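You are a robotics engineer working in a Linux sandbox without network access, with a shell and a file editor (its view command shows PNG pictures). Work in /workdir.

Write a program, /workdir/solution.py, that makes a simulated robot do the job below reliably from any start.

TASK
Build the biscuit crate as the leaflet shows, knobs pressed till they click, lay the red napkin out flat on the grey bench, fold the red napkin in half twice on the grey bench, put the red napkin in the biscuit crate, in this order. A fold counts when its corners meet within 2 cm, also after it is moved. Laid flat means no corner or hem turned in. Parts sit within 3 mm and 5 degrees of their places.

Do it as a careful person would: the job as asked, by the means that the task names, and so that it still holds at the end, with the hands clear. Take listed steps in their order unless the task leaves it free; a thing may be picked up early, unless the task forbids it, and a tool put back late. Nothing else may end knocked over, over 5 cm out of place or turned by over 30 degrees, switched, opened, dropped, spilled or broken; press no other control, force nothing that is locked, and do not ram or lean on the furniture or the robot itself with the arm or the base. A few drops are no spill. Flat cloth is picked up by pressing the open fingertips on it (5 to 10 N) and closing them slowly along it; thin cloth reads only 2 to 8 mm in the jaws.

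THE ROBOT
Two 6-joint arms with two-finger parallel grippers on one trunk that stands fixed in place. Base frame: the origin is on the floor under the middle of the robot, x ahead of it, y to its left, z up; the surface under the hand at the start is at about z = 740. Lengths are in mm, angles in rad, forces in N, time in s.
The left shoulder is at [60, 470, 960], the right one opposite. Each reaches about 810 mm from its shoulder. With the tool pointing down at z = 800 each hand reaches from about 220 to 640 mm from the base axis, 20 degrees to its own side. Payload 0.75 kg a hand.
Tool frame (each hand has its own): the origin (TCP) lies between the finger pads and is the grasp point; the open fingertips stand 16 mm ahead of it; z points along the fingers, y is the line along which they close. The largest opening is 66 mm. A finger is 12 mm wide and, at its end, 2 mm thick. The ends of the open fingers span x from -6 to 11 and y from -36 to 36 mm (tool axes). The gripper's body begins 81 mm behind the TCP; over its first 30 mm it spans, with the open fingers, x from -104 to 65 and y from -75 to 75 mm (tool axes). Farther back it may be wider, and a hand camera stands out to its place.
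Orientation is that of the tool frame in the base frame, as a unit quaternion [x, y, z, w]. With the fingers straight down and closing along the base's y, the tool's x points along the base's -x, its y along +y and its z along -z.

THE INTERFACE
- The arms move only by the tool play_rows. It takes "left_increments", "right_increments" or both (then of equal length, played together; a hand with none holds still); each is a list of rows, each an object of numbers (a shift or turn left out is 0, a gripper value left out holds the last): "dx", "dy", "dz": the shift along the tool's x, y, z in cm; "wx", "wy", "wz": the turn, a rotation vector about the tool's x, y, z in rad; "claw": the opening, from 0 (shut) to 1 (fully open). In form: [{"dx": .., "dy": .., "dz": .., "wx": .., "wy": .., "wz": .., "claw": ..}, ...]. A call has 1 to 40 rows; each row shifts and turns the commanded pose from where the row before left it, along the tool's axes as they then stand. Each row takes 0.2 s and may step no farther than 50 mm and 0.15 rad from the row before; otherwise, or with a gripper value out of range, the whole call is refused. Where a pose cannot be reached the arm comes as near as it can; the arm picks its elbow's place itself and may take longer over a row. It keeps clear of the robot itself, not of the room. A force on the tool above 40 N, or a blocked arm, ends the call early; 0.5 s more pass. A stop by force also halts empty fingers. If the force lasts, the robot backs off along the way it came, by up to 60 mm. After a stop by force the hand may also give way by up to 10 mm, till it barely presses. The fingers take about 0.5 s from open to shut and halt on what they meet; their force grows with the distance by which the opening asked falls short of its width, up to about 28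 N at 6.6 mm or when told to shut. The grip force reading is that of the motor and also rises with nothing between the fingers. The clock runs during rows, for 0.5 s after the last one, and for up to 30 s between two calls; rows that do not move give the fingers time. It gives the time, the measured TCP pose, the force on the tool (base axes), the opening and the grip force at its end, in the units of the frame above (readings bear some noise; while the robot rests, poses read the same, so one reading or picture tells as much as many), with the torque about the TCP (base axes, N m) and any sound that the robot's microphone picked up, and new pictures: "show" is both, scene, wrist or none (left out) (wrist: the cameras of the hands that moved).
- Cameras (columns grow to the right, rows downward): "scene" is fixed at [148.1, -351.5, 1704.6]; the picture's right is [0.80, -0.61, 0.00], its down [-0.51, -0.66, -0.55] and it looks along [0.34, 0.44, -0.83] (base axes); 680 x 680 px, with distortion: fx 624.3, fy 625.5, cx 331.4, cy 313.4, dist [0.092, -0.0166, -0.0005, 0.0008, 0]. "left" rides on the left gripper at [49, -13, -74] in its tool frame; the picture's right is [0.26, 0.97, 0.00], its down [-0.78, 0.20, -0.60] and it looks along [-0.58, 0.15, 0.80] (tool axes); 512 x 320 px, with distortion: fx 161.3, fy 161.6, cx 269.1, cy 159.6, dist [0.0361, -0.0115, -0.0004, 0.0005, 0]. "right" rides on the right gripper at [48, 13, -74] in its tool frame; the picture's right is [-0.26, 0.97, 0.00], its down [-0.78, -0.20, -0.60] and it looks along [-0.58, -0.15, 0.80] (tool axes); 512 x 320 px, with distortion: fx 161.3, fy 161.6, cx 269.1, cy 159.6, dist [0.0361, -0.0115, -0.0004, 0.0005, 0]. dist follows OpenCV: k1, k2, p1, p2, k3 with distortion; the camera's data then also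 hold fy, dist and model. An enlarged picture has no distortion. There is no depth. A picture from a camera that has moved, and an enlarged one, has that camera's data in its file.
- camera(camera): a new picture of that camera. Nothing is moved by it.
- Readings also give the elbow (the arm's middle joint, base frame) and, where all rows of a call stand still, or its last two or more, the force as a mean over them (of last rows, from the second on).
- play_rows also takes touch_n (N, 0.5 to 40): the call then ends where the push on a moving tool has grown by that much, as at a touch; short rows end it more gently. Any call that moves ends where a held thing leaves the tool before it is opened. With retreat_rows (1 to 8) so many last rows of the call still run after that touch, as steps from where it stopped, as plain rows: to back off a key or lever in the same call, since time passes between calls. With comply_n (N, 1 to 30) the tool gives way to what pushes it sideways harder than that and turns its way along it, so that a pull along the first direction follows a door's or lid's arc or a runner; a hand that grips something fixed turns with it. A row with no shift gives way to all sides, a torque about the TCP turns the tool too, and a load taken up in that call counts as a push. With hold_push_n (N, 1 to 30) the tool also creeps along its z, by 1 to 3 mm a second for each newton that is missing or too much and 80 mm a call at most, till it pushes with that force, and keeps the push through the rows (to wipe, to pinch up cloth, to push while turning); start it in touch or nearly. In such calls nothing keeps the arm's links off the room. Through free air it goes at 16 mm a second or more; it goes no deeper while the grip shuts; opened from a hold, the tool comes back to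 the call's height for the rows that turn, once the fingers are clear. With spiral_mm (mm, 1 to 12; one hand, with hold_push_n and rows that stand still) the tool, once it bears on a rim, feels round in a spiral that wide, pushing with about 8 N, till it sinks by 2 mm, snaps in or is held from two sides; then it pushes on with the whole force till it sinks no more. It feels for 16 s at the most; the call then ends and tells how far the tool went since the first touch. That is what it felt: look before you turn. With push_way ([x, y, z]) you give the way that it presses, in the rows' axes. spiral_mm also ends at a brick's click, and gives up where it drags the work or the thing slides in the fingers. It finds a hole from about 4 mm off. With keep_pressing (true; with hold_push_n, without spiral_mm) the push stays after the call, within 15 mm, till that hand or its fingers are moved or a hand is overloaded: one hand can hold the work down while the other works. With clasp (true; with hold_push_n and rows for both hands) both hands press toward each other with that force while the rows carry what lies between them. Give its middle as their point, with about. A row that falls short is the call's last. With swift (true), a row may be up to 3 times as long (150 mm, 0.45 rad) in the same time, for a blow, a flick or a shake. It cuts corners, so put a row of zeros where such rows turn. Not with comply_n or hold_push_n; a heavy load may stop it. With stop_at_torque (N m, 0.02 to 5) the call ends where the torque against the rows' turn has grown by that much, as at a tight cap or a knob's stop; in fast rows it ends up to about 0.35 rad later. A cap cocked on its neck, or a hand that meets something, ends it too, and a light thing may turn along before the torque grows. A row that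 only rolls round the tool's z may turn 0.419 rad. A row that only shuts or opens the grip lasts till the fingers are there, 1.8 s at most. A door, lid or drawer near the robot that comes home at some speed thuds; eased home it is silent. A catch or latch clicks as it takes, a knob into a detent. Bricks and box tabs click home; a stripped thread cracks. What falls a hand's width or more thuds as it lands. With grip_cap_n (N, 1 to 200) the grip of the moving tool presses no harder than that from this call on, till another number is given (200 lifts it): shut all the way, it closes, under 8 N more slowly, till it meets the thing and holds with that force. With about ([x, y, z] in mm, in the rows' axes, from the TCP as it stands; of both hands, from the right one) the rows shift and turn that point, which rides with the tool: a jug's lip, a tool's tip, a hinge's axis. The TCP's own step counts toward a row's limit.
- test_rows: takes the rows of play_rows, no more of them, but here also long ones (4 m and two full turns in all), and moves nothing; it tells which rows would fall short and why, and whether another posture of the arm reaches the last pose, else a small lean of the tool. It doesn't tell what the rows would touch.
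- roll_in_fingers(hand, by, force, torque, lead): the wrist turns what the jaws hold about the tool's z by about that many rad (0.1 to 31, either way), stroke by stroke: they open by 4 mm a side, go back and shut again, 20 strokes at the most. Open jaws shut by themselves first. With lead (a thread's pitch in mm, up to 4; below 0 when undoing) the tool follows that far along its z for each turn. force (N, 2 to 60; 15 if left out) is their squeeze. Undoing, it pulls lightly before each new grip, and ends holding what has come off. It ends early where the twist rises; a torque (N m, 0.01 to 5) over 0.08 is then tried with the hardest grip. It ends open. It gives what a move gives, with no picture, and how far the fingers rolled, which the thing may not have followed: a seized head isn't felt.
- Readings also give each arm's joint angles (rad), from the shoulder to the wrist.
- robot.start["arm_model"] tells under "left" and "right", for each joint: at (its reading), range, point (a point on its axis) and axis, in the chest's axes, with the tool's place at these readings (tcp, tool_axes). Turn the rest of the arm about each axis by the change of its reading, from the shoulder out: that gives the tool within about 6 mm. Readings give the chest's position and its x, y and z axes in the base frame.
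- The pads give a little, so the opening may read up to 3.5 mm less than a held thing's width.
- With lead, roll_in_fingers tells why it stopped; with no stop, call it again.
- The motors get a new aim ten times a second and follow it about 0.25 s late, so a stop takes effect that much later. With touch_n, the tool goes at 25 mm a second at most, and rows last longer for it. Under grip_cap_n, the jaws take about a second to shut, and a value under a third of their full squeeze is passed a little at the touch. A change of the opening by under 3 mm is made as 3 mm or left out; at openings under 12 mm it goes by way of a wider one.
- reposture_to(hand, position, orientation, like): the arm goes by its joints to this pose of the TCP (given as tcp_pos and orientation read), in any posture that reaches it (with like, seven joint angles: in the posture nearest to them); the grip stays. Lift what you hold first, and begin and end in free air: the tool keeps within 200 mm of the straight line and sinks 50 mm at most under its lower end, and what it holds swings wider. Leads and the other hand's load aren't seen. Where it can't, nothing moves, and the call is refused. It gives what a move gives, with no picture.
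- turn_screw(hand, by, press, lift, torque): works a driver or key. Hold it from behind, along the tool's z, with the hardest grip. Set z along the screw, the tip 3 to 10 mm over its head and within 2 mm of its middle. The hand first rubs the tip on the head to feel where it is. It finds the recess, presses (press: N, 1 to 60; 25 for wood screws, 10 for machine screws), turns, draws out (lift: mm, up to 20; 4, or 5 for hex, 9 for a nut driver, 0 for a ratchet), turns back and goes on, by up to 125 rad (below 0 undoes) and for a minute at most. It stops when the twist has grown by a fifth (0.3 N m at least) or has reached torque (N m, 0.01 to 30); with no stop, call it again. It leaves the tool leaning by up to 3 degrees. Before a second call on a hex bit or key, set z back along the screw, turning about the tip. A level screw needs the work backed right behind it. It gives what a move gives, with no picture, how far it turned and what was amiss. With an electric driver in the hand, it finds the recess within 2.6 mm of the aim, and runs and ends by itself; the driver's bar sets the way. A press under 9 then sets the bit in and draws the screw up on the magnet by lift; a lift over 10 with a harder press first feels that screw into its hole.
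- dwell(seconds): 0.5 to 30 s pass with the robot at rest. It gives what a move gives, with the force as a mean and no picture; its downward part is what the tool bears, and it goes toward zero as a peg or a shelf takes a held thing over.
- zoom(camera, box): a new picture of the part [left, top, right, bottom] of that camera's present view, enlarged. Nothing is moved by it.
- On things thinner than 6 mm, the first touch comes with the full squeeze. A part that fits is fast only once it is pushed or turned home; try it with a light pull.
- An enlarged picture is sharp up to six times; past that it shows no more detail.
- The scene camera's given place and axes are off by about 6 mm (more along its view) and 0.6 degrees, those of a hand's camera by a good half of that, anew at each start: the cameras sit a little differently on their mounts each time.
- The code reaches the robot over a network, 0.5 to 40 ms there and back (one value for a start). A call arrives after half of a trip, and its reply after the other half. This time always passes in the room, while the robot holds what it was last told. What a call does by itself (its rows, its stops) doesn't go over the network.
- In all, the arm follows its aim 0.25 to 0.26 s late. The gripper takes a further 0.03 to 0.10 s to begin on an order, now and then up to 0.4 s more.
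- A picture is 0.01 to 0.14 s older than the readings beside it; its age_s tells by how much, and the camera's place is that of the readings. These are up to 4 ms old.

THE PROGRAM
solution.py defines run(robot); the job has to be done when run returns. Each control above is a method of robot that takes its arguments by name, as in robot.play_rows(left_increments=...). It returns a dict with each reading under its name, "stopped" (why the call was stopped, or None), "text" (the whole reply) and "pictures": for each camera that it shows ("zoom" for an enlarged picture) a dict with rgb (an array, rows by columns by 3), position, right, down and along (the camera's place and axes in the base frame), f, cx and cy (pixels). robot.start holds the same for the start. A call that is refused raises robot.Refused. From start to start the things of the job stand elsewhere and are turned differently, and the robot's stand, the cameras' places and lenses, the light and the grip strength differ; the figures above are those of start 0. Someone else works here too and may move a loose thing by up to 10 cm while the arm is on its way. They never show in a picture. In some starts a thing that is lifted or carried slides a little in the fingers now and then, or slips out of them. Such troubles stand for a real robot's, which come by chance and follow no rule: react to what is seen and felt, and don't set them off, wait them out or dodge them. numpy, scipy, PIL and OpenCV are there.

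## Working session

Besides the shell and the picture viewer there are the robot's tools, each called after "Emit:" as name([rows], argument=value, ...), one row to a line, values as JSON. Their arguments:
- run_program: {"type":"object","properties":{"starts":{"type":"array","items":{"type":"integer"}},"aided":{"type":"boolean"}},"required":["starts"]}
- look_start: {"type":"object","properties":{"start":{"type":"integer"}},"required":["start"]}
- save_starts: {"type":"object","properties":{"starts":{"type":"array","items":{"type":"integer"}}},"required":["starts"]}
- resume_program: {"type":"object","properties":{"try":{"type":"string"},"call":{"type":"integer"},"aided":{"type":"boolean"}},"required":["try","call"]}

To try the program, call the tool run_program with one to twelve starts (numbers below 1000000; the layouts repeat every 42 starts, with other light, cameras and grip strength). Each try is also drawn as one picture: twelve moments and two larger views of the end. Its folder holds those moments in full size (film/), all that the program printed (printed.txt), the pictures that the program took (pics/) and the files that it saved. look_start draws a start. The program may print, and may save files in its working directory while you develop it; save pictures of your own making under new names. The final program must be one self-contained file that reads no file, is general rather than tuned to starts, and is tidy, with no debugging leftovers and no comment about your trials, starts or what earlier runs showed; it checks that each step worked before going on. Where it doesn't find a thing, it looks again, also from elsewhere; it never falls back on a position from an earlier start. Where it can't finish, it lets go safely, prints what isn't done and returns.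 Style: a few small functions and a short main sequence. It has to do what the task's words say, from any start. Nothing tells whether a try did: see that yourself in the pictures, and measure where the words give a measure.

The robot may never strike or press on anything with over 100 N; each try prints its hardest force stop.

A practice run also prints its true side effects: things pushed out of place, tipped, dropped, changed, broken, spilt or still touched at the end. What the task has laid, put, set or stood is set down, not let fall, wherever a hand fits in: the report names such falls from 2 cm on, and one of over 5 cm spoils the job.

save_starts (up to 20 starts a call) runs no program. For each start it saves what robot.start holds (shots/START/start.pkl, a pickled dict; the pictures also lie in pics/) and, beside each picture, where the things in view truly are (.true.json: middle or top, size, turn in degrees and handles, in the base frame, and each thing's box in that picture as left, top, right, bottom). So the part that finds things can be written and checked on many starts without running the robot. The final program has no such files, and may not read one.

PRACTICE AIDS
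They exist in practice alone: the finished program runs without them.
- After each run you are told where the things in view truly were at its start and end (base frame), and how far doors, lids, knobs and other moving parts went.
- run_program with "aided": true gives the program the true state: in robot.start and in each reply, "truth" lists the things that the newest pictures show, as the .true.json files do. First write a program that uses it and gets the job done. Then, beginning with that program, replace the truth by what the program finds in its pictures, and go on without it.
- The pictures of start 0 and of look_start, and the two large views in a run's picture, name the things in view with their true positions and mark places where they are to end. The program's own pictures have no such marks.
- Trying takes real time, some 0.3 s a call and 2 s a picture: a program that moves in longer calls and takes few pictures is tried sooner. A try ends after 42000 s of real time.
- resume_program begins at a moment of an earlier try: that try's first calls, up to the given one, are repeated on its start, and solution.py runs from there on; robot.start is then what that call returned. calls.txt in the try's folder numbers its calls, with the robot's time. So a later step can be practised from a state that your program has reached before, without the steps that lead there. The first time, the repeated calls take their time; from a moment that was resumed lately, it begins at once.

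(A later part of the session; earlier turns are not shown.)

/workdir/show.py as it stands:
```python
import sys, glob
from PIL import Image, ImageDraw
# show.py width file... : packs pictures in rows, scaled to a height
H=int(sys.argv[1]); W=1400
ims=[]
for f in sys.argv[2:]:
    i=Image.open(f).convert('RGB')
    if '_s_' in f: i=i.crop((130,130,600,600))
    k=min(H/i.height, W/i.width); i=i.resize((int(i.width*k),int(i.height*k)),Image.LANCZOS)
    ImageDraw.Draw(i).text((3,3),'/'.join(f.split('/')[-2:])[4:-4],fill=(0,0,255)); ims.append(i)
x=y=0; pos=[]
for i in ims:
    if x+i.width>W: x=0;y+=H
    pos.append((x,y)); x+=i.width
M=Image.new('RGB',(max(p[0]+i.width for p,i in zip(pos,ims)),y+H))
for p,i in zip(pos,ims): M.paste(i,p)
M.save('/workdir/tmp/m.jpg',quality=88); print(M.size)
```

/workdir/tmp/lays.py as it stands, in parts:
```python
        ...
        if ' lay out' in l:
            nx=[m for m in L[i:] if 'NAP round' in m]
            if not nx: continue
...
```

```bash
cd /workdir; for d in runs/101_*; do echo "=== $d"; awk '/CHECKPOINT flat/{on=1} /RETRY|STOWED/{if(on)print; on=0} on' $d/log.txt | grep -E "gaps|NEAT|PINCHED|JAM|RETRY|clamp" | sed 's/stow_napkin the napkin is//; s/  */ /g; s/squares/sq/; s/regular \([0-9]*\).*/reg \1/' | awk '{ $1=""; printf "%s;", $0; if ($0 ~ /RETRY|gaps laid/) print ""}' | cut -c1-420; done
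```

```text
=== runs/101_start13
 #701 gaps laid1 [322, 475, 331, 327, 457, 338];
 #710 clamp [(2.6, 11.1), (2.3, 1.9)]; #712 PINCHED [2.6, 2.3] [2.6, 2.3] [2.4, 1.1]; #713 gaps pinched [329, 448, 291, 285, 432, 337]; #718 gaps hung [327, 337, 15, 34, 322, 331]; #720 gaps down [332, 341, 3, 17, 329, 338]; #725 gaps out [332, 341, 4, 17, 329, 338]; #729 gaps laid2 [332, 341, 4, 17, 329, 338];
 #729 NEAT 2 [ 1. 4. 15. 16.] sq 32 reg 32; #743 gaps laid2 [329, 336, 3, 16, 327, 334];
 #743 NEAT 2 [ 5.5 7.4 11.2 15.2] sq 33 reg 32; #755 clamp [(2.6, 29.0), (2.6, 0.8)]; #756 PINCHED [2.6, 2.6] [4.3, 2.6] [2.7, 1.0]; #757 gaps pinched [285, 301, 20, 21, 300, 316]; #764 gaps hung [53, 105, 93, 70, 70, 28]; #766 gaps down [42, 79, 103, 44, 80, 42]; #771 gaps out [42, 79, 103, 44, 80, 42]; #775 gaps laid4 [42, 79, 103, 44, 80, 42];
 #775 NEAT 4 [ 2.8 12.7 17.9 36.2] sq 15 reg 14; #775 RETRY not neatly folded;
=== runs/101_start16
 #1019 gaps laid1 [331, 466, 328, 331, 464, 327];
 #1029 clamp [(2.7, 0.7), (2.7, 1.0)]; #1030 PINCHED [2.7, 2.7] [2.7, 2.7] [0.9, 0.5]; #1031 gaps pinched [330, 431, 262, 292, 432, 332]; #1036 gaps hung [331, 337, 38, 6, 318, 324]; #1038 gaps down [335, 343, 24, 8, 325, 333]; #1043 gaps out [335, 343, 24, 8, 325, 332]; #1049 gaps laid2 [335, 343, 24, 8, 325, 332];
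 #1049 NEAT 2 [-1.6 -0.6 8.8 20.8] sq 35 reg 35; #1065 gaps laid2 [332, 340, 21, 9, 322, 330];
 #1065 NEAT 2 [ 3.2 9.2 12. 20. ] sq 32 reg 32; #1075 clamp [(3.6, 5.0), (2.7, 1.0)]; #1076 PINCHED [3.6, 2.7] [3.6, 2.5] [4.5, 1.2]; #1077 gaps pinched [317, 309, 28, 11, 299, 291]; #1082 gaps hung [69, 136, 124, 107, 102, 14]; #1084 gaps down [81, 109, 104, 151, 150, 7]; #1089 gaps out [81, 109, 104, 152, 150, 7]; #1095 gaps laid4 [81, 109, 104, 152, 150, 7];
 #1095 NEAT 4 [17.3 53.3 67.5 70.7] sq 20 reg 15; #1095 RETRY not neatly folded;
 #1190 gaps laid1 [318, 468, 331, 334, 462, 332];
 #1200 clamp [(2.9, 1.0), (2.7, 1.4)]; #1201 PINCHED [2.9, 2.7] [2.7, 2.5] [0.9, 0.9]; #1202 gaps pinched [332, 439, 271, 290, 431, 332]; #1207 gaps hung [333, 342, 18, 10, 318, 328]; #1209 gaps down [335, 344, 18, 10, 323, 332]; #1214 gaps out [333, 343, 17, 11, 322, 332]; #1220 gaps laid2 [333, 343, 17, 11, 322, 332];
 #1220 NEAT 2 [ 4.2 4.2 11.2 21.2] sq 32 reg 32; #1236 gaps laid2 [333, 341, 16, 10, 322, 331];
 #1236 NEAT 2 [ 1. 7. 18.2 22.2] sq 33 reg 32; #1246 clamp [(3.4, 15.0), (3.4, 0.1)]; #1248 PINCHED [3.4, 3.4] [3.4, 3.2] [0.1, 0.3]; #1249 gaps pinched [294, 310, 10, 17, 304, 320]; #1259 gaps laid2 [296, 312, 8, 17, 304, 320];
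 #1259 NEAT 2 [ 7.9 8.3 -17.7 -3.7] sq 30 reg 28; #1269 clamp [(4.4, 5.2), (2.7, 1.8)]; #1271 PINCHED [4.4, 2.7] [3.0, 2.5] [1.3, 1.4]; #1272 gaps pinched [246, 263, 25, 19, 269, 286]; #1277 gaps hung [17, 109, 145, 120, 155, 91]; #1279 gaps down [15, 88, 181, 88, 183, 97]; #1284 gaps out [14, 88, 182, 88, 184, 98]; #1290 gaps laid4 [14, 88, 182, 88, 184, 98];
 #1290 NEAT 4 [11.5 30.3 87. 87. ] sq 16 reg 13; #1290 RETRY not neatly folded;
=== runs/101_start18
 #835 gaps laid1 [330, 470, 315, 330, 443, 318];
 #845 clamp [(2.7, 1.1), (2.5, 0.9)]; #846 PINCHED [2.7, 2.5] [2.5, 2.5] [0.6, 1.1]; #847 gaps pinched [291, 445, 321, 329, 414, 273]; #852 gaps hung [12, 334, 317, 322, 305, 29]; #854 gaps down [8, 338, 322, 330, 314, 31]; #859 gaps out [7, 337, 321, 330, 314, 30]; #865 gaps laid2 [7, 337, 321, 330, 314, 30];
 #865 NEAT 2 [ 3.7 10.7 9.4 11.5] sq 32 reg 32; #865 RETRY not neatly folded;
 #979 gaps laid1 [306, 468, 326, 318, 437, 332];
 #989 clamp [(2.5, 1.7), (2.5, 1.6)]; #990 PINCHED [2.5, 2.5] [2.5, 2.5] [1.0, 0.9]; #991 gaps pinched [320, 448, 290, 271, 411, 332]; #996 gaps hung [309, 331, 17, 47, 300, 320]; #998 gaps down [325, 339, 9, 20, 318, 332]; #1003 gaps out [325, 339, 9, 20, 318, 332]; #1009 gaps laid2 [325, 339, 9, 20, 318, 332];
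 #1009 NEAT 2 [ 4.1 12.3 4.5 20.6] sq 33 reg 33; #1025 gaps laid2 [322, 337, 9, 21, 315, 330];
 #1025 NEAT 2 [ 3.6 9.1 10. 23. ] sq 34 reg 33; #1035 clamp [(3.4, 9.6), (3.8, 0.0)]; #1036 PINCHED [3.4, 3.8] [3.4, 3.6] [8.9, 0.0]; #1037 gaps pinched [279, 301, 13, 24, 285, 306]; #1047 gaps laid2 [280, 301, 12, 24, 285, 306];
 #1047 NEAT 2 [ 2.3 10.3 -25.2 -13.2] sq 27 reg 26; #1057 clamp [(3.8, 3.9), (3.8, 0.6)]; #1059 PINCHED [3.8, 3.8] [3.6, 2.5] [3.1, 32.8]; #1060 gaps pinched [243, 266, 22, 26, 252, 276]; #1065 gaps hung [69, 42, 33, 46, 60, 28]; #1067 gaps down [36, 22, 26, 40, 39, 27]; #1072 gaps out [35, 21, 26, 40, 39, 27]; #1078 gaps laid4 [35, 21, 26, 40, 39, 27];
 #1078 NEAT 4 [ 6.6 7. 11. 15.4] sq 20 reg 19; #1078 RETRY not neatly folded;
=== runs/101_start2
 #920 gaps laid1 [334, 472, 333, 331, 460, 320];
 #929 clamp [(6.8, 4.8), (3.5, 9.2)]; #929 JAM left 6.80; #932 PINCHED [2.6, 3.5] [2.4, 2.6] [1.4, 0.8]; #933 gaps pinched [335, 445, 288, 290, 437, 331]; #938 gaps hung [335, 336, 18, 5, 329, 330]; #940 gaps down [337, 339, 4, 4, 333, 335]; #945 gaps out [337, 339, 4, 4, 333, 335]; #951 gaps laid2 [337, 339, 4, 4, 333, 335];
 #951 NEAT 2 [ 8. 10. 9.6 13.6] sq 32 reg 32; #967 gaps laid2 [335, 338, 3, 4, 332, 335];
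 #967 NEAT 2 [ 7.8 8.8 11.5 13.5] sq 32 reg 32; #977 clamp [(2.4, 30.1), (2.4, 1.1)]; #978 PINCHED [2.4, 2.4] [2.4, 2.4] [30.1, 0.5]; #979 gaps pinched [287, 302, 17, 18, 300, 314]; #984 gaps hung [8, 93, 87, 93, 90, 51]; #986 gaps down [4, 102, 75, 103, 77, 56]; #991 gaps out [5, 103, 75, 104, 78, 56]; #997 gaps laid4 [5, 103, 75, 104, 78, 56];
 #997 NEAT 4 [-2.3 9. 14.5 30.7] sq 14 reg 12; #997 RETRY not neatly folded;
 #1174 gaps laid1 [336, 473, 328, 329, 464, 332];
 #1174 RETRY not neatly folded;
 #1191 gaps laid1 [336, 473, 328, 329, 464, 332];
 #1191 RETRY not neatly folded;
 #1208 gaps laid1 [336, 473, 328, 329, 464, 332];
 #1208 RETRY not neatly folded;
 #1225 gaps laid1 [336, 473, 328, 329, 464, 332];
 #1225 RETRY not neatly folded;
 #1242 gaps laid1 [336, 473, 328, 329, 464, 332];
 #1242 RETRY not neatly folded;
 #1259 gaps laid1 [336, 473, 328, 329, 464, 332];
 #1268 clamp [(7.3, 5.3), (3.3, 7.7)]; #1268 JAM left 7.30; #1271 PINCHED [2.4, 3.3] [2.4, 2.9] [3.6, 0.7]; #1272 gaps pinched [291, 443, 329, 332, 436, 287]; #1277 gaps hung [6, 336, 327, 330, 321, 12]; #1279 gaps down [4, 335, 331, 332, 328, 9]; #1283 RETRY stow_napkin a hand has met something;
=== runs/101_start22
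 #928 gaps laid1 [326, 468, 331, 329, 463, 329];
 #938 clamp [(2.4, 1.6), (2.2, 1.1)]; #939 PINCHED [2.4, 2.2] [2.5, 2.2] [1.5, 1.2]; #940 gaps pinched [326, 439, 286, 287, 432, 330]; #945 gaps hung [326, 332, 5, 14, 321, 327]; #947 gaps down [331, 337, 5, 13, 326, 332]; #952 gaps out [330, 336, 5, 13, 325, 331]; #958 gaps laid2 [330, 336, 5, 13, 325, 331];
 #958 NEAT 2 [-5. 2.9 10. 14. ] sq 32 reg 31; #974 gaps laid2 [327, 333, 4, 13, 323, 329];
 #974 NEAT 2 [ 0. 6.1 1.1 13.1] sq 30 reg 30; #983 clamp [(7.8, 6.6), (3.5, 4.7)]; #983 JAM left 7.80; #988 PINCHED [4.1, 3.5] [5.0, 3.2] [3.9, 3.3]; #989 gaps pinched [286, 292, 1, 12, 287, 293]; #998 gaps hung [33, 33, 10, 12, 30, 26]; #1001 gaps down [13, 5, 2, 16, 14, 4]; #1006 gaps out [13, 5, 3, 15, 13, 4]; #1012 gaps laid4 [13, 5, 3, 15, 13, 4];
 #1012 NEAT 4 [-1.5 -0.4 4.8 17.8] sq 16 reg 14; #1024 clamp [(3.4, 27.3)]; #1027 gaps scooped [11, 7, 2, 17, 12, 5]; #1029 gaps hang [11, 7, 2, 18, 13, 5]; #1035 gaps laid [10, 7, 2, 17, 12, 5];
 #1042 gaps in [19, 6, 7, 21, 13, 12]; #1042 NEAT 4 [13.5 16.1 18. 24. ] sq 17 reg 17;
=== runs/101_start26
=== runs/101_start29
 #727 gaps laid1 [331, 466, 330, 319, 455, 322];
 #737 clamp [(2.4, 1.5), (2.8, 1.8)]; #738 PINCHED [2.4, 2.8] [2.4, 2.4] [1.2, 1.3]; #739 gaps pinched [263, 433, 330, 326, 422, 287]; #744 gaps hung [53, 339, 327, 321, 310, 12]; #746 gaps down [30, 347, 333, 329, 315, 14]; #751 gaps out [30, 346, 333, 328, 315, 13]; #755 gaps laid2 [30, 346, 333, 328, 315, 13];
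 #755 NEAT 2 [-1.8 3. 8. 15. ] sq 35 reg 35; #755 RETRY not neatly folded;
 #977 gaps laid1 [328, 468, 331, 334, 467, 329];
 #987 clamp [(2.4, 1.0), (2.6, 1.8)]; #988 PINCHED [2.4, 2.6] [2.4, 2.4] [1.8, 1.0]; #989 gaps pinched [327, 438, 284, 289, 437, 334]; #994 gaps hung [317, 327, 10, 15, 322, 332]; #996 gaps down [315, 332, 6, 23, 319, 336]; #1001 gaps out [315, 331, 6, 22, 319, 335]; #1005 gaps laid2 [315, 331, 6, 22, 319, 335];
 #1005 NEAT 2 [3.4 4.4 6.3 9.3] sq 34 reg 34; #1019 gaps laid2 [313, 329, 5, 22, 318, 333];
 #1019 NEAT 2 [1. 2. 7.6 9.6] sq 34 reg 34; #1030 clamp [(2.4, 33.1), (3.4, 1.5)]; #1031 PINCHED [2.4, 3.4] [2.6, 3.4] [33.0, 1.1]; #1032 gaps pinched [273, 286, 4, 21, 273, 286]; #1037 gaps hung [27, 30, 27, 17, 47, 47]; #1039 gaps down [11, 10, 22, 21, 20, 25]; #1044 gaps out [10, 11, 22, 21, 20, 25]; #1048 gaps laid4 [10, 11, 22, 21, 20, 25];
 #1048 NEAT 4 [0.8 3.5 6.3 9.8] sq 16 reg 16; #1048 RETRY not neatly folded;
 #1208 gaps laid1 [327, 470, 330, 320, 458, 334];
 #1218 clamp [(2.6, 2.0), (2.2, 1.6)]; #1219 PINCHED [2.6, 2.2] [2.4, 2.2] [1.7, 1.6]; #1220 gaps pinched [269, 444, 332, 333, 429, 298]; #1225 gaps hung [9, 335, 332, 327, 324, 9]; #1227 gaps down [9, 341, 337, 335, 331, 12]; #1232 gaps out [9, 340, 337, 334, 331, 12]; #1236 gaps laid2 [9, 340, 337, 334, 331, 12];
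 #1236 NEAT 2 [-3.5 -0.6 5.7 15.7] sq 33 reg 33; #1250 gaps laid2 [8, 340, 334, 335, 329, 13];
 #1250 NEAT 2 [ 1.9 6.9 11.6 15.6] sq 30 reg 30; #1261 clamp [(2.4, 33.2), (9.2, 15.1)]; #1261 JAM right 9.20; #1265 PINCHED [2.4, 4.0] [2.4, 3.6] [33.6, 5.6]; #1266 gaps pinched [4, 289, 285, 285, 281, 10]; #1271 gaps hung [20, 39, 41, 54, 51, 16]; #1273 gaps down [10, 32, 30, 25, 24, 13]; #1278 gaps out [11, 30, 28, 24, 23, 13]; #1282 gaps laid4 [11, 30, 28, 24, 23, 13];
 #1282 NEAT 4 [2.5 3. 3.5 4. ] sq 16 reg 16; #1282 RETRY not neatly folded;
=== runs/101_start34
=== runs/101_start38
=== runs/101_start4
 #1044 gaps laid1 [316, 471, 331, 315, 445, 333];
 #1055 clamp [(2.3, 3.1), (2.5, 1.5)]; #1056 PINCHED [2.3, 2.5] [2.3, 2.5] [3.0, 1.3]; #1057 gaps pinched [321, 442, 288, 271, 416, 331]; #1062 gaps hung [315, 333, 18, 46, 311, 327]; #1064 gaps down [324, 338, 5, 27, 319, 333]; #1069 gaps out [324, 337, 6, 26, 319, 332]; #1075 gaps laid2 [324, 337, 6, 26, 319, 332];
 #1075 NEAT 2 [ 2.4 7.4 9.4 11.4] sq 32 reg 32; #1075 RETRY not neatly folded;
 #1253 gaps laid1 [329, 466, 310, 329, 440, 313];
 #1263 clamp [(2.5, 1.3), (2.5, 1.0)]; #1264 PINCHED [2.5, 2.5] [2.5, 2.5] [1.1, 1.3]; #1265 gaps pinched [287, 443, 316, 334, 412, 270]; #1270 gaps hung [19, 334, 310, 331, 309, 44]; #1272 gaps down [4, 338, 316, 335, 313, 36]; #1277 gaps out [4, 338, 316, 335, 313, 35]; #1283 gaps laid2 [4, 338, 316, 335, 313, 35];
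 #1283 NEAT 2 [ 6.5 6.6 5.5 10.5] sq 32 reg 32; #1283 RETRY not neatly folded;
=== runs/101_start7
 #1129 gaps laid1 [318, 464, 330, 334, 466, 333];
 #1139 clamp [(2.7, 0.9), (2.7, 1.1)]; #1140 PINCHED [2.7, 2.7] [2.7, 2.7] [0.8, 0.7]; #1141 gaps pinched [329, 439, 286, 288, 437, 333]; #1146 gaps hung [326, 332, 26, 7, 325, 331]; #1148 gaps down [324, 329, 29, 6, 320, 325]; #1153 gaps out [323, 328, 27, 6, 321, 325]; #1159 gaps laid2 [323, 328, 27, 6, 321, 325];
 #1159 NEAT 2 [5.2 6.2 7.8 8.8] sq 32 reg 32; #1159 RETRY not neatly folded;
 #1304 gaps laid1 [328, 456, 316, 325, 462, 329];
 #1314 clamp [(2.4, 1.5), (2.7, 0.8)]; #1315 PINCHED [2.4, 2.7] [2.4, 2.7] [1.8, 1.1]; #1316 gaps pinched [283, 432, 323, 328, 434, 287]; #1321 gaps hung [25, 315, 310, 327, 324, 25]; #1323 gaps down [14, 332, 332, 330, 330, 7]; #1328 gaps out [13, 331, 331, 330, 330, 6]; #1334 gaps laid2 [13, 331, 331, 330, 330, 6];
 #1334 NEAT 2 [ 3. 4. 8. 10.] sq 32 reg 32; #1350 gaps laid2 [13, 329, 328, 327, 326, 8];
 #1350 NEAT 2 [ 1.5 4.4 9.7 10.7] sq 32 reg 32; #1361 clamp [(2.7, 26.2), (2.4, 1.0)]; #1362 PINCHED [2.7, 2.4] [2.7, 2.7] [27.0, 0.5]; #1363 gaps pinched [18, 295, 307, 283, 295, 12]; #1369 gaps hung [106, 99, 72, 39, 147, 120]; #1371 gaps down [116, 118, 91, 39, 138, 113]; #1376 gaps out [116, 118, 91, 39, 138, 113]; #1382 gaps laid4 [116, 118, 91, 39, 138, 113];
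 #1382 NEAT 4 [ 8.7 29.5 38.6 58.7] sq 19 reg 18; #1382 RETRY not neatly folded;
=== runs/101_start9
 #863 gaps laid1 [331, 472, 334, 333, 463, 324];
 #872 clamp [(2.6, 0.8), (2.5, 0.3)]; #873 PINCHED [2.6, 2.5] [2.6, 2.6] [0.4, 1.1]; #874 gaps pinched [330, 443, 288, 284, 432, 333]; #879 gaps hung [325, 336, 22, 13, 322, 333]; #881 gaps down [333, 340, 6, 8, 329, 336]; #886 gaps out [333, 340, 6, 8, 329, 336]; #890 gaps laid2 [333, 340, 6, 8, 329, 336];
 #890 NEAT 2 [-0.1 5.9 11.5 11.5] sq 35 reg 35; #904 gaps laid2 [331, 338, 6, 8, 326, 333];
 #904 NEAT 2 [ 3.7 4.7 13. 14. ] sq 35 reg 34; #915 clamp [(2.9, 28.0), (2.6, 0.9)]; #916 PINCHED [2.9, 2.6] [2.9, 2.6] [28.0, 1.0]; #917 gaps pinched [308, 303, 14, 10, 297, 291]; #922 gaps hung [10, 69, 80, 66, 80, 24]; #924 gaps down [26, 106, 108, 81, 83, 4]; #929 gaps out [26, 107, 108, 81, 83, 4]; #933 gaps laid4 [26, 107, 108, 81, 83, 4];
 #933 NEAT 4 [ 7. 8.8 11.2 42.2] sq 20 reg 20; #933 RETRY not neatly folded;
 #1046 gaps laid1 [327, 472, 335, 335, 470, 336];
 #1056 clamp [(2.6, 1.1), (2.6, 1.1)]; #1057 PINCHED [2.6, 2.6] [2.6, 2.6] [1.6, 1.5]; #1058 gaps pinched [334, 444, 290, 290, 441, 334]; #1063 gaps hung [332, 335, 5, 4, 327, 330]; #1065 gaps down [336, 339, 5, 3, 332, 335]; #1070 gaps out [335, 338, 3, 3, 332, 335]; #1074 gaps laid2 [335, 338, 3, 3, 332, 335];
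 #1074 NEAT 2 [ 5.7 6.8 8.2 10.2] sq 33 reg 33; #1088 gaps laid2 [333, 337, 4, 4, 329, 333];
 #1088 NEAT 2 [ 6.3 7.3 11.5 12.5] sq 34 reg 33; #1098 clamp [(2.5, 0.5), (2.6, 1.7)]; #1099 PINCHED [2.5, 2.6] [2.5, 2.5] [0.1, 0.9]; #1100 gaps pinched [268, 281, 40, 14, 301, 315]; #1108 gaps laid2 [269, 282, 40, 14, 303, 316];
 #1108 NEAT 2 [ 9.3 10. -18.3 -11.3] sq 32 reg 26; #1108 RETRY not neatly folded;
```

```bash
cd /workdir; for d in 13:757 16:1077 2:979 7:1363 9:917 22:989 29:1032 29:1266 18:1060; do s=${d%:*}; c=${d#*:}; ls runs/101_start$s/p*upr.jpg | awk -v c=$c '{n=substr($0,index($0,"/p")+2,4)+0; if (n>=c && n<c+5) print}'; done > tmp/l.txt; python3 show.py 330 $(cat tmp/l.txt); for d in 13:743 16:1065 2:967 7:1350 9:904 9:1088 22:974 29:1019 29:1250 18:1025; do s=${d%:*}; c=${d#*:}; echo $d $(grep "#$c .*NAP" runs/101_start$s/log.txt | cut -c18-120); done
```

```text
(1056, 1650)
13:743 laid2 [[619, -71, 742], [290, -78, 754], [283, -84, 741], [617, -69, 741]] 0.50 757.00
16:1065 laid2 [[292, -52, 741], [624, -61, 742], [632, -62, 745], [302, -71, 741]] 0.50 757.00
2:967 laid2 [[286, -63, 741], [621, -58, 741], [624, -55, 741], [289, -62, 741]] 0.52 746.00
7:1350 laid2 [[618, -49, 741], [616, -52, 754], [289, -59, 749], [290, -64, 743]] 0.51 754.00
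9:904 laid2 [[618, -61, 741], [287, -73, 743], [280, -76, 744], [613, -65, 741]] 0.51 750.00
9:1088 laid2 [[280, -79, 743], [613, -65, 742], [617, -65, 741], [284, -80, 742]] 0.51 746.00
22:974 laid2 [[622, -64, 743], [295, -75, 751], [289, -69, 741], [618, -63, 742]] 0.49 771.00
29:1019 laid2 [[313, -74, 743], [624, -36, 742], [641, -50, 741], [309, -77, 744]] 0.51 747.00
29:1250 laid2 [[636, -47, 743], [631, -53, 741], [296, -61, 741], [302, -50, 741]] 0.51 757.00
18:1025 laid2 [[616, -55, 755], [294, -61, 754], [280, -73, 743], [609, -50, 751]] 0.51 755.00
```

View /workdir/tmp/m.jpg

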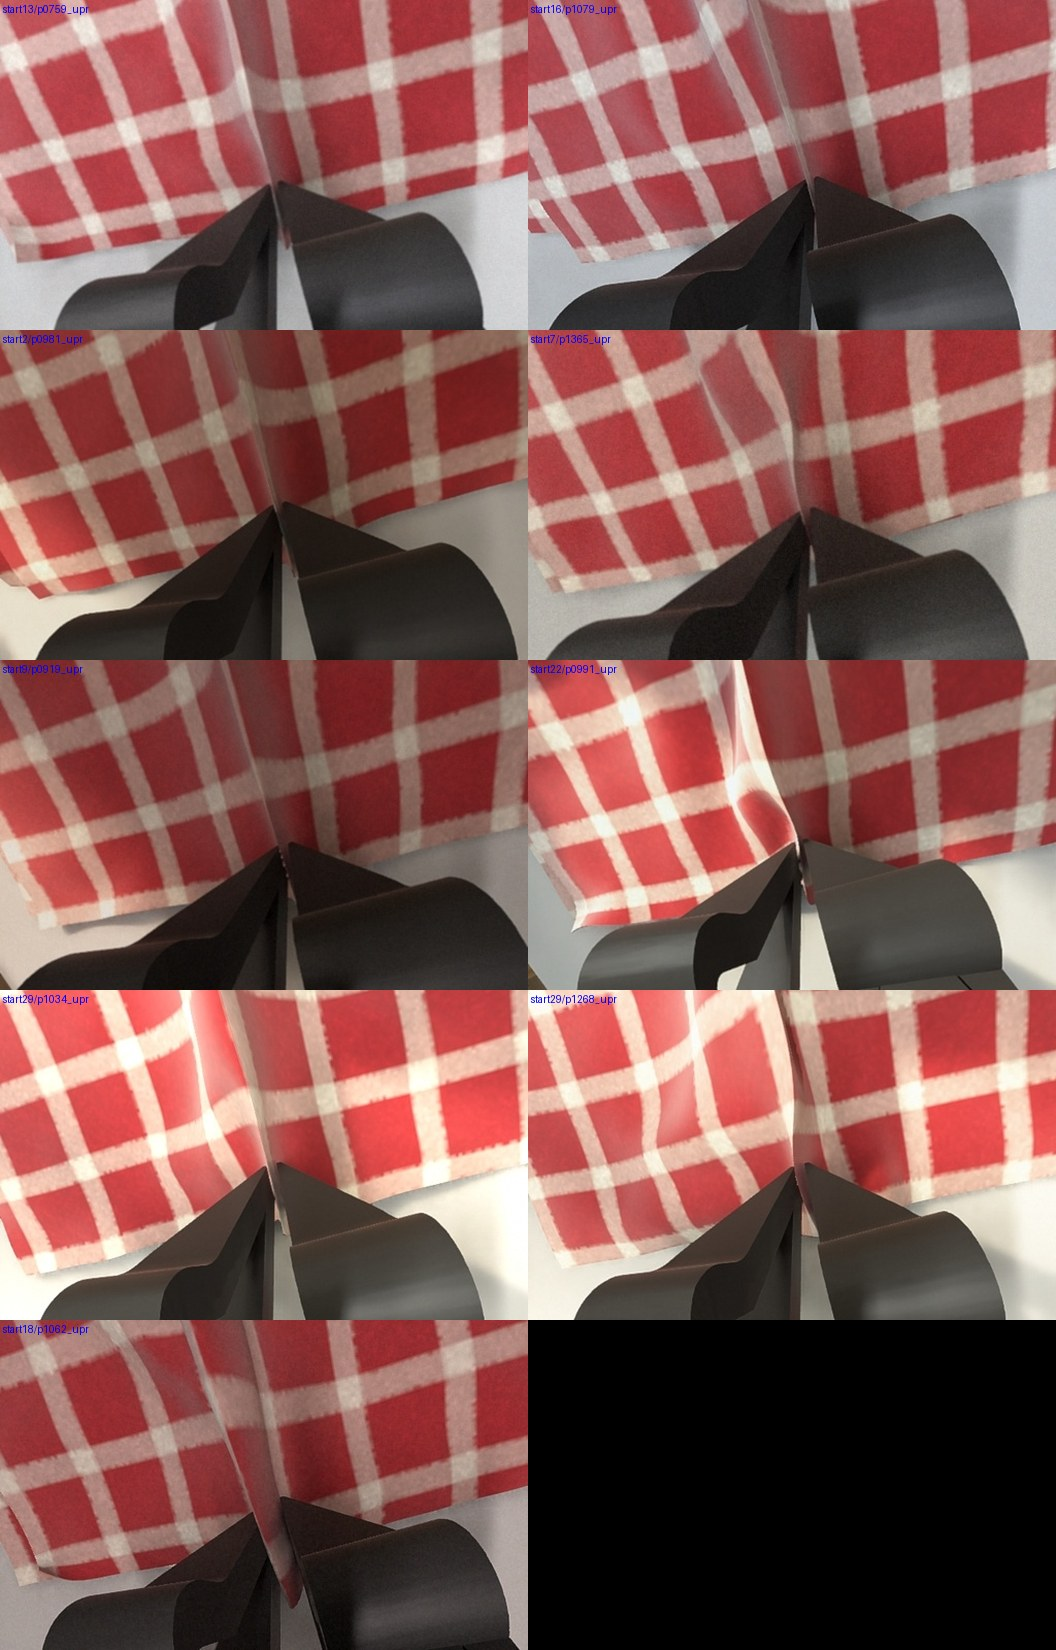

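```bash
cd /workdir; for d in $(ls -d runs/0[6-9]*); do p=$(grep -h PARAMS $d/log.txt 2>/dev/null | head -1 | cut -c16-170); g=$(grep -hE "PINCHED|gaps (pinched|laid4|laid2|out)" $d/log.txt 2>/dev/null | sed 's/^ *[0-9]* #[0-9]* *//; s/gaps //; s/, /,/g' | tr '\n' ';' | cut -c1-330); if [ -n "$g" ] && [[ $d != runs/097* ]]; then echo "${d#runs/} $p"; echo "     $g"; fi; done
```

```text
093_start11 
     out [288,349,313,317,300,39];laid2 [288,349,313,317,300,39];out [23,335,327,312,304,23];laid2 [23,335,327,312,304,23];laid2 [24,338,332,315,309,19];
093_start5 
     out [5,331,308,332,310,39];laid2 [5,331,308,332,310,39];
```

```bash
cd /workdir; ls runs | tr '\n' ' '; echo; for d in $(ls -d runs/0*); do if grep -q "PARAMS" $d/log.txt 2>/dev/null; then echo "${d#runs/} $(grep -h PARAMS $d/log.txt | head -1 | cut -c16-190)"; fi; done | tail -60
```

```text
004_start7 005_start0 006_start0 007_start7 008_start3 008_start8 009_start3 010_start29 011_start1 011_start2 011_start5 012_start0 012_start2 012_start5 013_start29 013_start5 014_start27 014_start29 014_start3 015_start1 015_start12 015_start5 015_start7 016_start1 016_start12 016_start29 016_start5 017_start1 018_start1 019_start0 019_start17 019_start3 020_start0 020_start17 020_start3 021_start3 022_start3 023_start3 024_start3 025_start3 026_start3 027_start3 028_start3 029_start3 030_start3 031_start3 032_start3 033_start3 034_start3 035_start3 036_start3 037_start3 038_start3 039_start3 040_start3 041_start3 042_start3 043_start3 044_start3 045_start3 046_start3 047_start3 048_start3 049_start3 050_start3 051_start3 052_start3 053_start3 054_start3 055_start3 056_start3 057_start3 058_start3 059_start3 060_start3 061_start3 062_start3 063_start3 064_start3 065_start3 066_start3 067_start3 068_start3 069_start3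 070_start3 071_start3 072_start3 073_start3 074_start3 075_start3 076_start3 077_start3 078_start3 079_start3 080_start3 081_start3 082_start3 083_start3 084_start1 084_start5 085_start1 086_start1 086_start10 086_start12 086_start14 086_start16 086_start19 086_start21 086_start24 086_start25 086_start3 086_start7 086_start8 087_start1 087_start10 087_start12 087_start14 087_start16 087_start19 087_start21 087_start24 087_start25 087_start3 087_start7 087_start8 088_start3 089_start3 090_start3 091_start3 092_start0 092_start11 092_start13 092_start17 092_start2 092_start20 092_start27 092_start31 092_start35 092_start40 092_start5 092_start9 093_start0 093_start11 093_start13 093_start17 093_start2 093_start20 093_start27 093_start31 093_start35 093_start40 093_start5 093_start9 094_start0 095_start0 095_start1 095_start2 095_start3 095_start4 095_start5 096_start1 096_start11 096_start13 096_start17 096_start20 096_start3 096_start35 096_start4 096_start40 096_start6 096_start7 096_start9 097_start10 097_start11 097_start14 097_start19 097_start21 097_start23 097_start25 097_start27 097_start31 097_start32 097_start5 097_start6 098_start10 099_start10 100_start10 101_start13 101_start16 101_start18 101_start2 101_start22 101_start26 101_start29 101_start34 101_start38 101_start4 101_start7 101_start9 
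060_start3 S {'w': 3, 'tilt': 4, 'sink': 2}
061_start3 S {'w': 1.5, 'tilt': 4, 'sink': 2}
062_start3 S {'w': 3, 'tilt': 7, 'sink': 3.5, 'force': 5}
063_start3 S {'w': 2.5, 'tilt': 1.3, 'force': 3, 'depth': 32, 'splay': 0.33}
064_start3 S {'w': 2.5, 'tilt': -1, 'force': 7, 'depth': 32, 'opening': 46, 'splay': 0.33, 'along': 1}
065_start3 S {'w': 2.5, 'tilt': 0, 'force': 8, 'depth': 50, 'opening': 40, 'splay': 0.33, 'along': 0}
066_start3 S {'w': 2.5, 'tilt': 0, 'force': 7, 'depth': 46, 'opening': 60, 'splay': 0.33, 'along': 1}
067_start3 S {'w': 3, 'tilt': 0, 'force': 5, 'depth': 48, 'last': [58, 32]}
068_start3 S {'w': 2, 'tilt': 0.7, 'force': 3.5, 'depth': 48, 'last': [58, 24]}
069_start3 S {'w': 4, 'tilt': 0.7, 'force': 5, 'depth': 40}
070_start3 S {'w': 0, 'tilt': 1, 'force': 6, 'depth': 54}
072_start3 {'from': '/workdir/runs/067_start3/fold2.pkl', 'inward': 135, 'corner': 0, 'inset': 0, 'w': 3, 'force': 4, 'tilts': [[5.5, 2.5], [6.5, 3.5], [4.5, 1.5], [5.5, 2.5], [7, 1]]}
075_start3 {'t': 3, 'bias': 0.8, 'force': 9, 'along': 1, 'w': 0}
077_start3 {'t': 2.2, 'bias': 0.8, 'force': 9, 'along': 1, 'w': 3, 'inward': 85, 'inset': 22, 'depth': 50, 'bearings': [20, 40]}
078_start3 {'t': 2.2, 'bias': 0.8, 'force': 9, 'along': 1, 'w': 3, 'inward': 173, 'inset': -22, 'depth': 50, 'bearings': [90, 70]}
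079_start3 {'t': 2.2, 'bias': 0.8, 'force': 9, 'along': 1, 'w': 3, 'inward': 130, 'inset': 0, 'depth': 54, 'bearings': [45, 60]}
080_start3 {'moves': [[16, 0, 0, 0], [20, 0, 0, 0], [26, 0, 0, 0]]}
081_start3 {'moves': [[16, 3, 4, 0], [16, 0, 4, 0], [16, 0, 4, 0]]}
082_start3 {'moves': [[16, 0, 0, 12], [16, 0, 0, -24], [16, 0, 0, 12]]}
083_start3 {'w': 2.0, 'n': 2}
085_start1 {'from': '084_start1/swapped.pkl'}
088_start3 {'from': '087_start3/step0.pkl', 'do': 'x_iron.py'}
089_start3 {'from': '087_start3/step0.pkl', 'do': 'x_f0.py', 'back': 6, 'up': 8, 'push': 20, 'rise': 6}
090_start3 {'from': '089_start3/scooped.pkl', 'call': 457, 'do': 'x_f2.py'}
091_start3 {'from': '089_start3/scooped.pkl', 'call': 457, 'do': 'x_f2.py', 'lenient': 1}
098_start10 {'from': '097_start10/room172.pkl', 'call': 418, 'do': 'd_close.py', 'corners': [1, 3]}
099_start10 {'from': '097_start10/room172.pkl', 'call': 418, 'do': 'd_away.py', 'rounds': 2, 'release': 'roll'}
```

```bash
cd /workdir; cat tmp/lays.py; for s in 13 26 9 4; do echo "== $s"; awk '/CHECKPOINT room/{on=1} on' runs/101_start$s/log.txt | grep -E "NAP round|take hem|lay out|KITE|^ *[0-9]+ #[0-9]+ span|CHECKP|RETRY|force on|JAM|SCOOPED" | sed 's/np.float64//g; s/(array.*//; s/KITE \([0-9]*\).*flanks/KITE \1 fl/; s/hems 1//; s/STOP play_rows stopped in//; s/the force on the tool passed its limit at//; s/(the readings.*//; s/SCOOPED [0-9.]* /S/; s/, /,/g; s/  */ /g' | awk '{t=$1; $1=""; if ($0 ~ /NAP round/) printf "\n%s", t; else $2=""; printf "%s;", $0}' | sed 's/NAP round//; s/  */ /g' | cut -c1-330; echo; done
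```

```text
import sys,re,glob,cv2,numpy as np
run=sys.argv[1]; ims=[]
for d in sorted(glob.glob(f'runs/{run}_start*'), key=lambda s:int(s.split('start')[1])):
    L=open(d+'/log.txt').read().split('\n'); fs=sorted(glob.glob(d+'/v*_look.jpg')); kind=''
    for i,l in enumerate(L):
        if ' take hem ' in l and ' inf ' not in l: kind='hem'
        if ' KITE ' in l: kind='kite'
        if ' lay out' in l:
            nx=[m for m in L[i:] if 'NAP round' in m]
            if not nx: continue
            c=int(re.search(r'#(\d+)',nx[0]).group(1))
            f=[f for f in fs if int(f.split('/v')[1][:4])<c][-1]
            im=cv2.imread(f); im=cv2.resize(im[40:290,40:290],(250,250))
            cv2.putText(im,d.split('start')[1]+' #%d '%c+kind+' '+nx[0].split()[-2],(2,12),0,0.42,(255,0,0),1); ims.append(im)
while len(ims)%7: ims.append(np.zeros_like(ims[0]))
cv2.imwrite('tmp/m.jpg',np.vstack([np.hstack(ims[i:i+7]) for i in range(0,len(ims),7)]))
== 13
 CHECKPOINT room;
686 #598 [[604,-235,741],[679,-346,744],[594,-463,741],[641,-366,741]] 0.24 800.00; JAM right 7.90; S[2.0] [1.7] [2.1]; KITE 388 fl 0; JAM left 8.90; S[1.7] [1.7] [29.8]; span; lay out 300 [-134,78]; S[2.0] [2.0] [1.8]; lay out 269.00 [-6,75];
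848 #671 [[280,106,741],[355,-221,741],[567,-159,765],[612,160,741]] 0.88 772.00; take hem 1.30 True (; S[2.6,2.0] [2.0,2.0] [2.4,1.6]; lay out 269.00 [-8,2];
903 #699 [[624,157,742],[620,-165,754],[294,-184,741],[293,154,743]] 0.99 754.00; CHECKPOINT flat; CHECKPOINT once; CHECKPOINT twice; RETRY stow_napkin the napkin is not neatly folded;
1041 #788 [[494,-96,743],[470,-61,741],[481,-18,741],[517,4,745]] 0.28 778.00; S[2.0] [2.0] [0.8]; KITE 390 fl 1; S[2.0] [2.0] [2.4]; span; lay out 300 [-53,46]; S[2.6] [2.0] [29.9]; lay out 269.00 [-92,75];
1190 #859 [[626,-151,741],[384,-101,750],[326,136,741],[565,107,745]] 0.62 768.00; take hem 5.00 False (; S[2.0,2.0] [1.7,2.0] [2.0,2.2]; lay out 169.83 [-5,-6];
1247 #888 [[274,-79,748],[472,-56,749],[610,102,747],[279,74,753]] 0.66 761.00; take hem 2.46 True (; JAM left 6.90; JAM right 9.90; S[6.6,7.9] [1.7,2.0] [2.3,1.7]; lay out 269.00 [2,12];
1328 #930 [[608,-139,766],[295,-116,758],[211,-165,706],[393,-266,742]] 0.43 766.00; JAM right 10.20; S[9.6] [2.0] [2.1]; KITE 307 fl 0; S[5.9] [2.3] [1.2]; KITE 289 fl 0; JAM right 7.30; S[3.3] [1.7] [29.8]; KITE 347 fl 1; JAM left 6.60; S[2.3] [2.0] [30.2]; span; lay out 284.21 [-42,74]; JAM left 7.30; S[4.0] [2.0] [0.3]; lay 
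1625 #1058 [[592,-164,748],[575,127,761],[423,91,744],[450,-37,741]] 0.44 774.00; S[2.3] [2.3] [1.9]; KITE 285 fl 0; S[2.3] [2.0] [1.8]; KITE 341 fl 0; JAM right 6.90; S[2.3] [2.3] [0.1]; KITE 327 fl 0; JAM right 7.60; S[6.9] [2.0] [3.1]; KITE 362 fl 0; S[2.3] [2.3] [1.5]; span; lay out 296.87 [-51,105]; JAM left 6.90; S[2.0] [1

== 26
 CHECKPOINT room;
679 #601 [[640,-345,741],[715,-193,745],[662,-315,741],[645,-407,744]] 0.28 786.00; S[4.9] [1.6] [29.8]; KITE 320 fl 0; S[3.2] [1.8] [1.5]; KITE 377 fl 0; S[2.6] [2.3] [1.8]; span; lay out 300 [-123,68];
895 #704 [[602,-54,741],[352,-112,741],[508,-228,741],[455,-108,759]] 0.26 795.00; JAM right 10.70; S[2.2] [2.2] [2.4]; KITE 375 fl 0; S[2.1] [2.0] [1.4]; span; lay out 300 [-146,119]; S[2.5] [1.8] [1.3]; lay out 269.00 [-14,75];
1044 #777 [[637,172,741],[640,-123,741],[353,-196,741],[304,133,741]] 0.95 766.00; take hem 1.25 True (; S[2.3,2.3] [2.3,2.3] [1.6,1.5]; lay out 269.00 [-4,-1];
1103 #807 [[323,192,741],[338,-118,757],[642,-151,745],[641,161,758]] 0.99 758.00; take hem 4.79 False (; S[2.0,1.3] [2.0,2.0] [2.2,2.4]; lay out 224.46 [0,1];
1161 #837 [[639,154,741],[628,-153,741],[303,-173,743],[305,152,741]] 0.99 763.00; take hem 0.93 True (; JAM right 7.90; S[3.0,2.0] [1.7,1.8] [29.9,2.4]; lay out 269.00 [7,1];
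1227 #869 [[319,199,741],[322,-109,760],[632,-153,743],[637,169,759]] 0.99 760.00; take hem 5.22 False (; JAM left 7.30; S[2.3,2.0] [2.0,2.0] [1.4,1.8]; lay out 227.36 [-2,0];
1293 #900 [[630,150,752],[613,-138,764],[318,-201,743],[300,128,741]] 0.98 764.00; take hem 1.27 True (; S[2.9,2.2] [1.8,2.0] [29.8,2.0]; lay out 269.00 [1,0];
1351 #931 [[321,205,741],[323,-106,761],[632,-153,742],[638,167,758]] 0.99 761.00; S[2.1] [2.0] [1.8]; KITE 351 fl 0; S[2.2] [2.2] [1.9]; span; lay out 294.87 [-84,4]; S[2.3] [2.3] [27.2]; lay out 269.00 [-75,-5];
1498 #1002 [[675,123,753],[608,-74,757],[437,-203,746],[381,62,741]] 0.64 769.00; take hem 0.92 True (; JAM left 9.50; S[11.3,4.2] [2.3,2.0] [7.4,0.7]; lay out 269.00 [1,3];
1556 #1033 [[348,244,741],[333,-56,757],[637,-127,741],[623,148,743]] 0.95 762.00; take hem 5.92 False (; row 7 (left hand): 52 N; S[2.3,2.7] [2.3,1.8] [1.6,1.3]; lay out 220.84 [-2,0];
1629 #1074 [[495,113,742],[494,-132,760],[276,-270,758],[255,-14,691]] 0.80 768.00; take hem 8.96 False (; JAM right 8.20; S[2.1,2.0] [2.0,2.0] [1.1,2.0]; lay out 215.79 [-175,-177];
1692 #1105 [[639,151,741],[590,-129,763],[296,-175,743],[305,154,741]] 0.97 763.00; take hem 0.72 True (; S[3.4,3.2] [1.8,2.0] [30.3,2.6]; lay out 269.00 [3,-3];
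1751 #1134 [[321,202,741],[318,-111,762],[633,-154,741],[635,164,757]] 0.98 762.00; take hem 5.08 False (; S[2.0,1.8] [1.8,1.8] [3.0,2.2]; lay out 220.31 [-1,1];
1812 #1166 [[638,151,741],[586,-124,763],[295,-170,745],[304,159,741]] 0.97 763.00; S[6.0] [6.5] [6.0];
1871 #1196 [[295,64,741],[343,55,741],[293,97,741],[247,70,782]] 0.18 801.00; JAM left 9.20; S[2.6] [2.5] [13.5]; KITE 219 fl 0; row 6 (right hand): 40 N; S[3.2] [3.4] [6.1]; KITE 344 fl 0; S[2.9] [2.1] [29.9]; span; lay out 288.44 [-45,133]; S[2.3] [2.2] [1.7]; lay out 269.00 [4,75]; RETRY stow_napkin the napkin is not laid fla

== 9
 CHECKPOINT room;
884 #730 [[621,-272,741],[572,-291,750],[585,-444,741],[694,-319,743]] 0.23 798.00; JAM right 10.10; S[8.8] [2.0] [28.1]; KITE 316 fl 0; S[2.3] [2.0] [1.6]; KITE 385 fl 0; S[4.5] [1.8] [27.9]; span; lay out 300 [-88,150]; JAM right 10.00; S[10.0] [2.3] [1.1]; lay out 269.00 [-75,7];
1102 #832 [[619,149,751],[621,-154,759],[312,-202,741],[289,134,745]] 0.96 761.00; take hem 0.68 True (; S[4.8,2.6] [1.7,2.1] [28.0,0.7]; lay out 269.00 [-3,0];
1159 #861 [[279,172,741],[279,-159,741],[612,-162,741],[613,162,741]] 0.97 750.00; CHECKPOINT flat; CHECKPOINT once; CHECKPOINT twice; RETRY stow_napkin the napkin is not neatly folded;
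1287 #946 [[532,23,746],[524,-1,741],[490,-75,741],[493,-78,741]] 0.28 766.00; S[4.4] [1.7] [28.0]; KITE 374 fl 0; S[2.3] [2.3] [1.8]; span; lay out 300 [-125,112]; S[2.2] [2.0] [1.1]; lay out 269.00 [-93,75];
1434 #1016 [[299,-158,741],[355,160,755],[562,135,753],[581,-178,758]] 0.85 764.00; take hem 4.00 True (; row 7 (left hand): 49 N; JAM left 7.50; S[1.4,2.0] [2.0,2.0] [2.1,0.9]; lay out 269.00 [-1,6];
1490 #1044 [[610,-169,741],[610,158,741],[275,164,742],[275,-172,741]] 0.98 746.00; CHECKPOINT flat; CHECKPOINT once; RETRY stow_napkin the napkin is not neatly folded;
1601 #1121 [[325,-94,741],[592,-61,741],[605,-57,741],[290,-77,749]] 0.46 779.00; S[3.6] [2.3] [1.5]; KITE 252 fl 0; S[2.3] [2.3] [2.4]; KITE 218 fl 0; S[3.0] [2.0] [1.0]; KITE 391 fl 0; S[2.2] [2.1] [1.7]; span; lay out 300 [-57,31]; S[2.1] [2.0] [0.9]; lay out 269.00 [-75,18];
1857 #1243 [[282,-161,741],[616,-165,741],[579,148,753],[312,172,741]] 0.93 766.00; take hem 2.01 True (; row 6 (left hand): 48 N; S[2.0,2.0] [2.0,2.0] [0.9,1.8]; lay out 269.00 [-7,4]; RETRY stow_napkin the napkin is not laid flat;

== 4
 CHECKPOINT room;
714 #636 [[594,-306,741],[514,-344,741],[548,-477,741],[652,-320,751]] 0.21 803.00; S[2.1] [2.1] [0.1]; KITE 159 fl 0;
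813 #689 [[442,-109,741],[486,-69,741],[501,-271,741],[553,-146,753]] 0.21 790.00; S[2.1] [2.1] [1.8]; KITE 354 fl 0; JAM left 6.70; S[5.2] [2.1] [1.1]; span; lay out 285.12 [-56,130]; S[2.1] [2.1] [28.7]; lay out 269.00 [-100,75];
968 #763 [[339,-63,741],[623,-114,766],[537,138,741],[393,202,741]] 0.70 767.00; take hem 5.07 False (; JAM right 9.00; S[3.8,6.9] [1.9,1.9] [1.1,0.4]; lay out 202.87 [-5,3];
1032 #794 [[385,-113,749],[231,113,653],[280,153,741],[602,115,753]] 0.66 761.00; take hem 8.19 False (;
1050 #806 [[385,-113,749],[231,113,653],[280,153,741],[602,115,753]] 0.66 761.00; take hem 8.00 False (;
1067 #818 [[385,-113,749],[231,113,653],[280,153,741],[602,115,753]] 0.66 761.00; take hem 8.61 False (; S[2.9,2.3] [1.5,2.1] [29.2,0.2];
1109 #843 [[409,-124,741],[228,82,660],[282,151,741],[597,100,767]] 0.67 767.00; take hem 4.62 True (; S[2.1,2.5] [1.9,2.1] [1.3,0.2];
1151 #868 [[416,-126,747],[223,75,663],[282,151,741],[596,120,769]] 0.69 769.00; JAM left 10.90; S[10.5] [12.8] [7.7]; KITE 285 fl 0; row 8 (right hand): 42 N; S[3.8] [1.9] [2.2]; KITE 387 fl 1; S[2.9] [2.7] [4.2]; lay out 269.00 [-100,75];
1308 #941 [[588,-174,750],[615,141,766],[360,217,746],[266,-106,741]] 0.93 766.00; take hem 1.69 True (; S[2.3,2.1] [2.3,2.1] [0.1,0.1];
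1351 #967 [[575,-176,748],[631,150,743],[346,219,750],[255,-97,741]] 0.95 757.00; take hem 2.11 True (; S[2.5,2.1] [1.9,1.9] [1.8,0.7]; lay out 269.00 [-14,90];
1426 #1010 [[305,-199,741],[275,130,741],[609,147,741],[629,-145,742]] 0.95 762.00; take hem 2.26 True (; row 8 (right hand): 49 N; JAM right 6.50; S[2.3,6.1] [2.3,1.9] [2.2,1.2]; lay out 269.00 [-2,1];
1485 #1040 [[606,-170,745],[603,146,758],[290,179,741],[275,-154,741]] 0.98 758.00; CHECKPOINT flat; CHECKPOINT once; RETRY stow_napkin the napkin is not neatly folded;
1547 #1088 [[491,-179,741],[476,144,760],[488,158,741],[488,-174,741]] 0.53 760.00; S[4.0] [2.7] [2.9]; KITE 289 fl 0; S[2.3] [2.3] [2.0]; KITE 336 fl 1; S[3.8] [1.7] [28.8]; lay out 269.00 [9,75];
1722 #1175 [[635,-176,764],[322,-187,741],[307,144,747],[625,130,762]] 0.98 764.00; take hem 0.63 True (; S[2.9,2.1] [2.1,2.1] [0.5,1.1]; lay out 269.00 [-9,2];
1798 #1218 [[326,-222,741],[645,-157,751],[599,157,743],[268,102,741]] 0.98 752.00; take hem 4.41 False (; row 7 (right hand): 48 N; JAM right 11.30; S[2.5,10.5] [2.3,1.9] [1.5,1.9]; lay out 229.23 [0,2];
1857 #1249 [[593,-192,749],[265,-163,741],[294,165,745],[603,118,757]] 0.98 757.00; CHECKPOINT flat; CHECKPOINT once; RETRY stow_napkin the napkin is not neatly folded;
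```

```bash
cd /workdir; python3 tmp/lays.py 101; python3 -c "
import cv2; im=cv2.imread('/workdir/tmp/m.jpg'); print(im.shape); h=im.shape[0]//250; k=(h+1)//2*250
cv2.imwrite('/workdir/tmp/m1.jpg', im[:k]); cv2.imwrite('/workdir/tmp/m2.jpg', im[k:])"
```

```text
(3250, 1750, 3)
```

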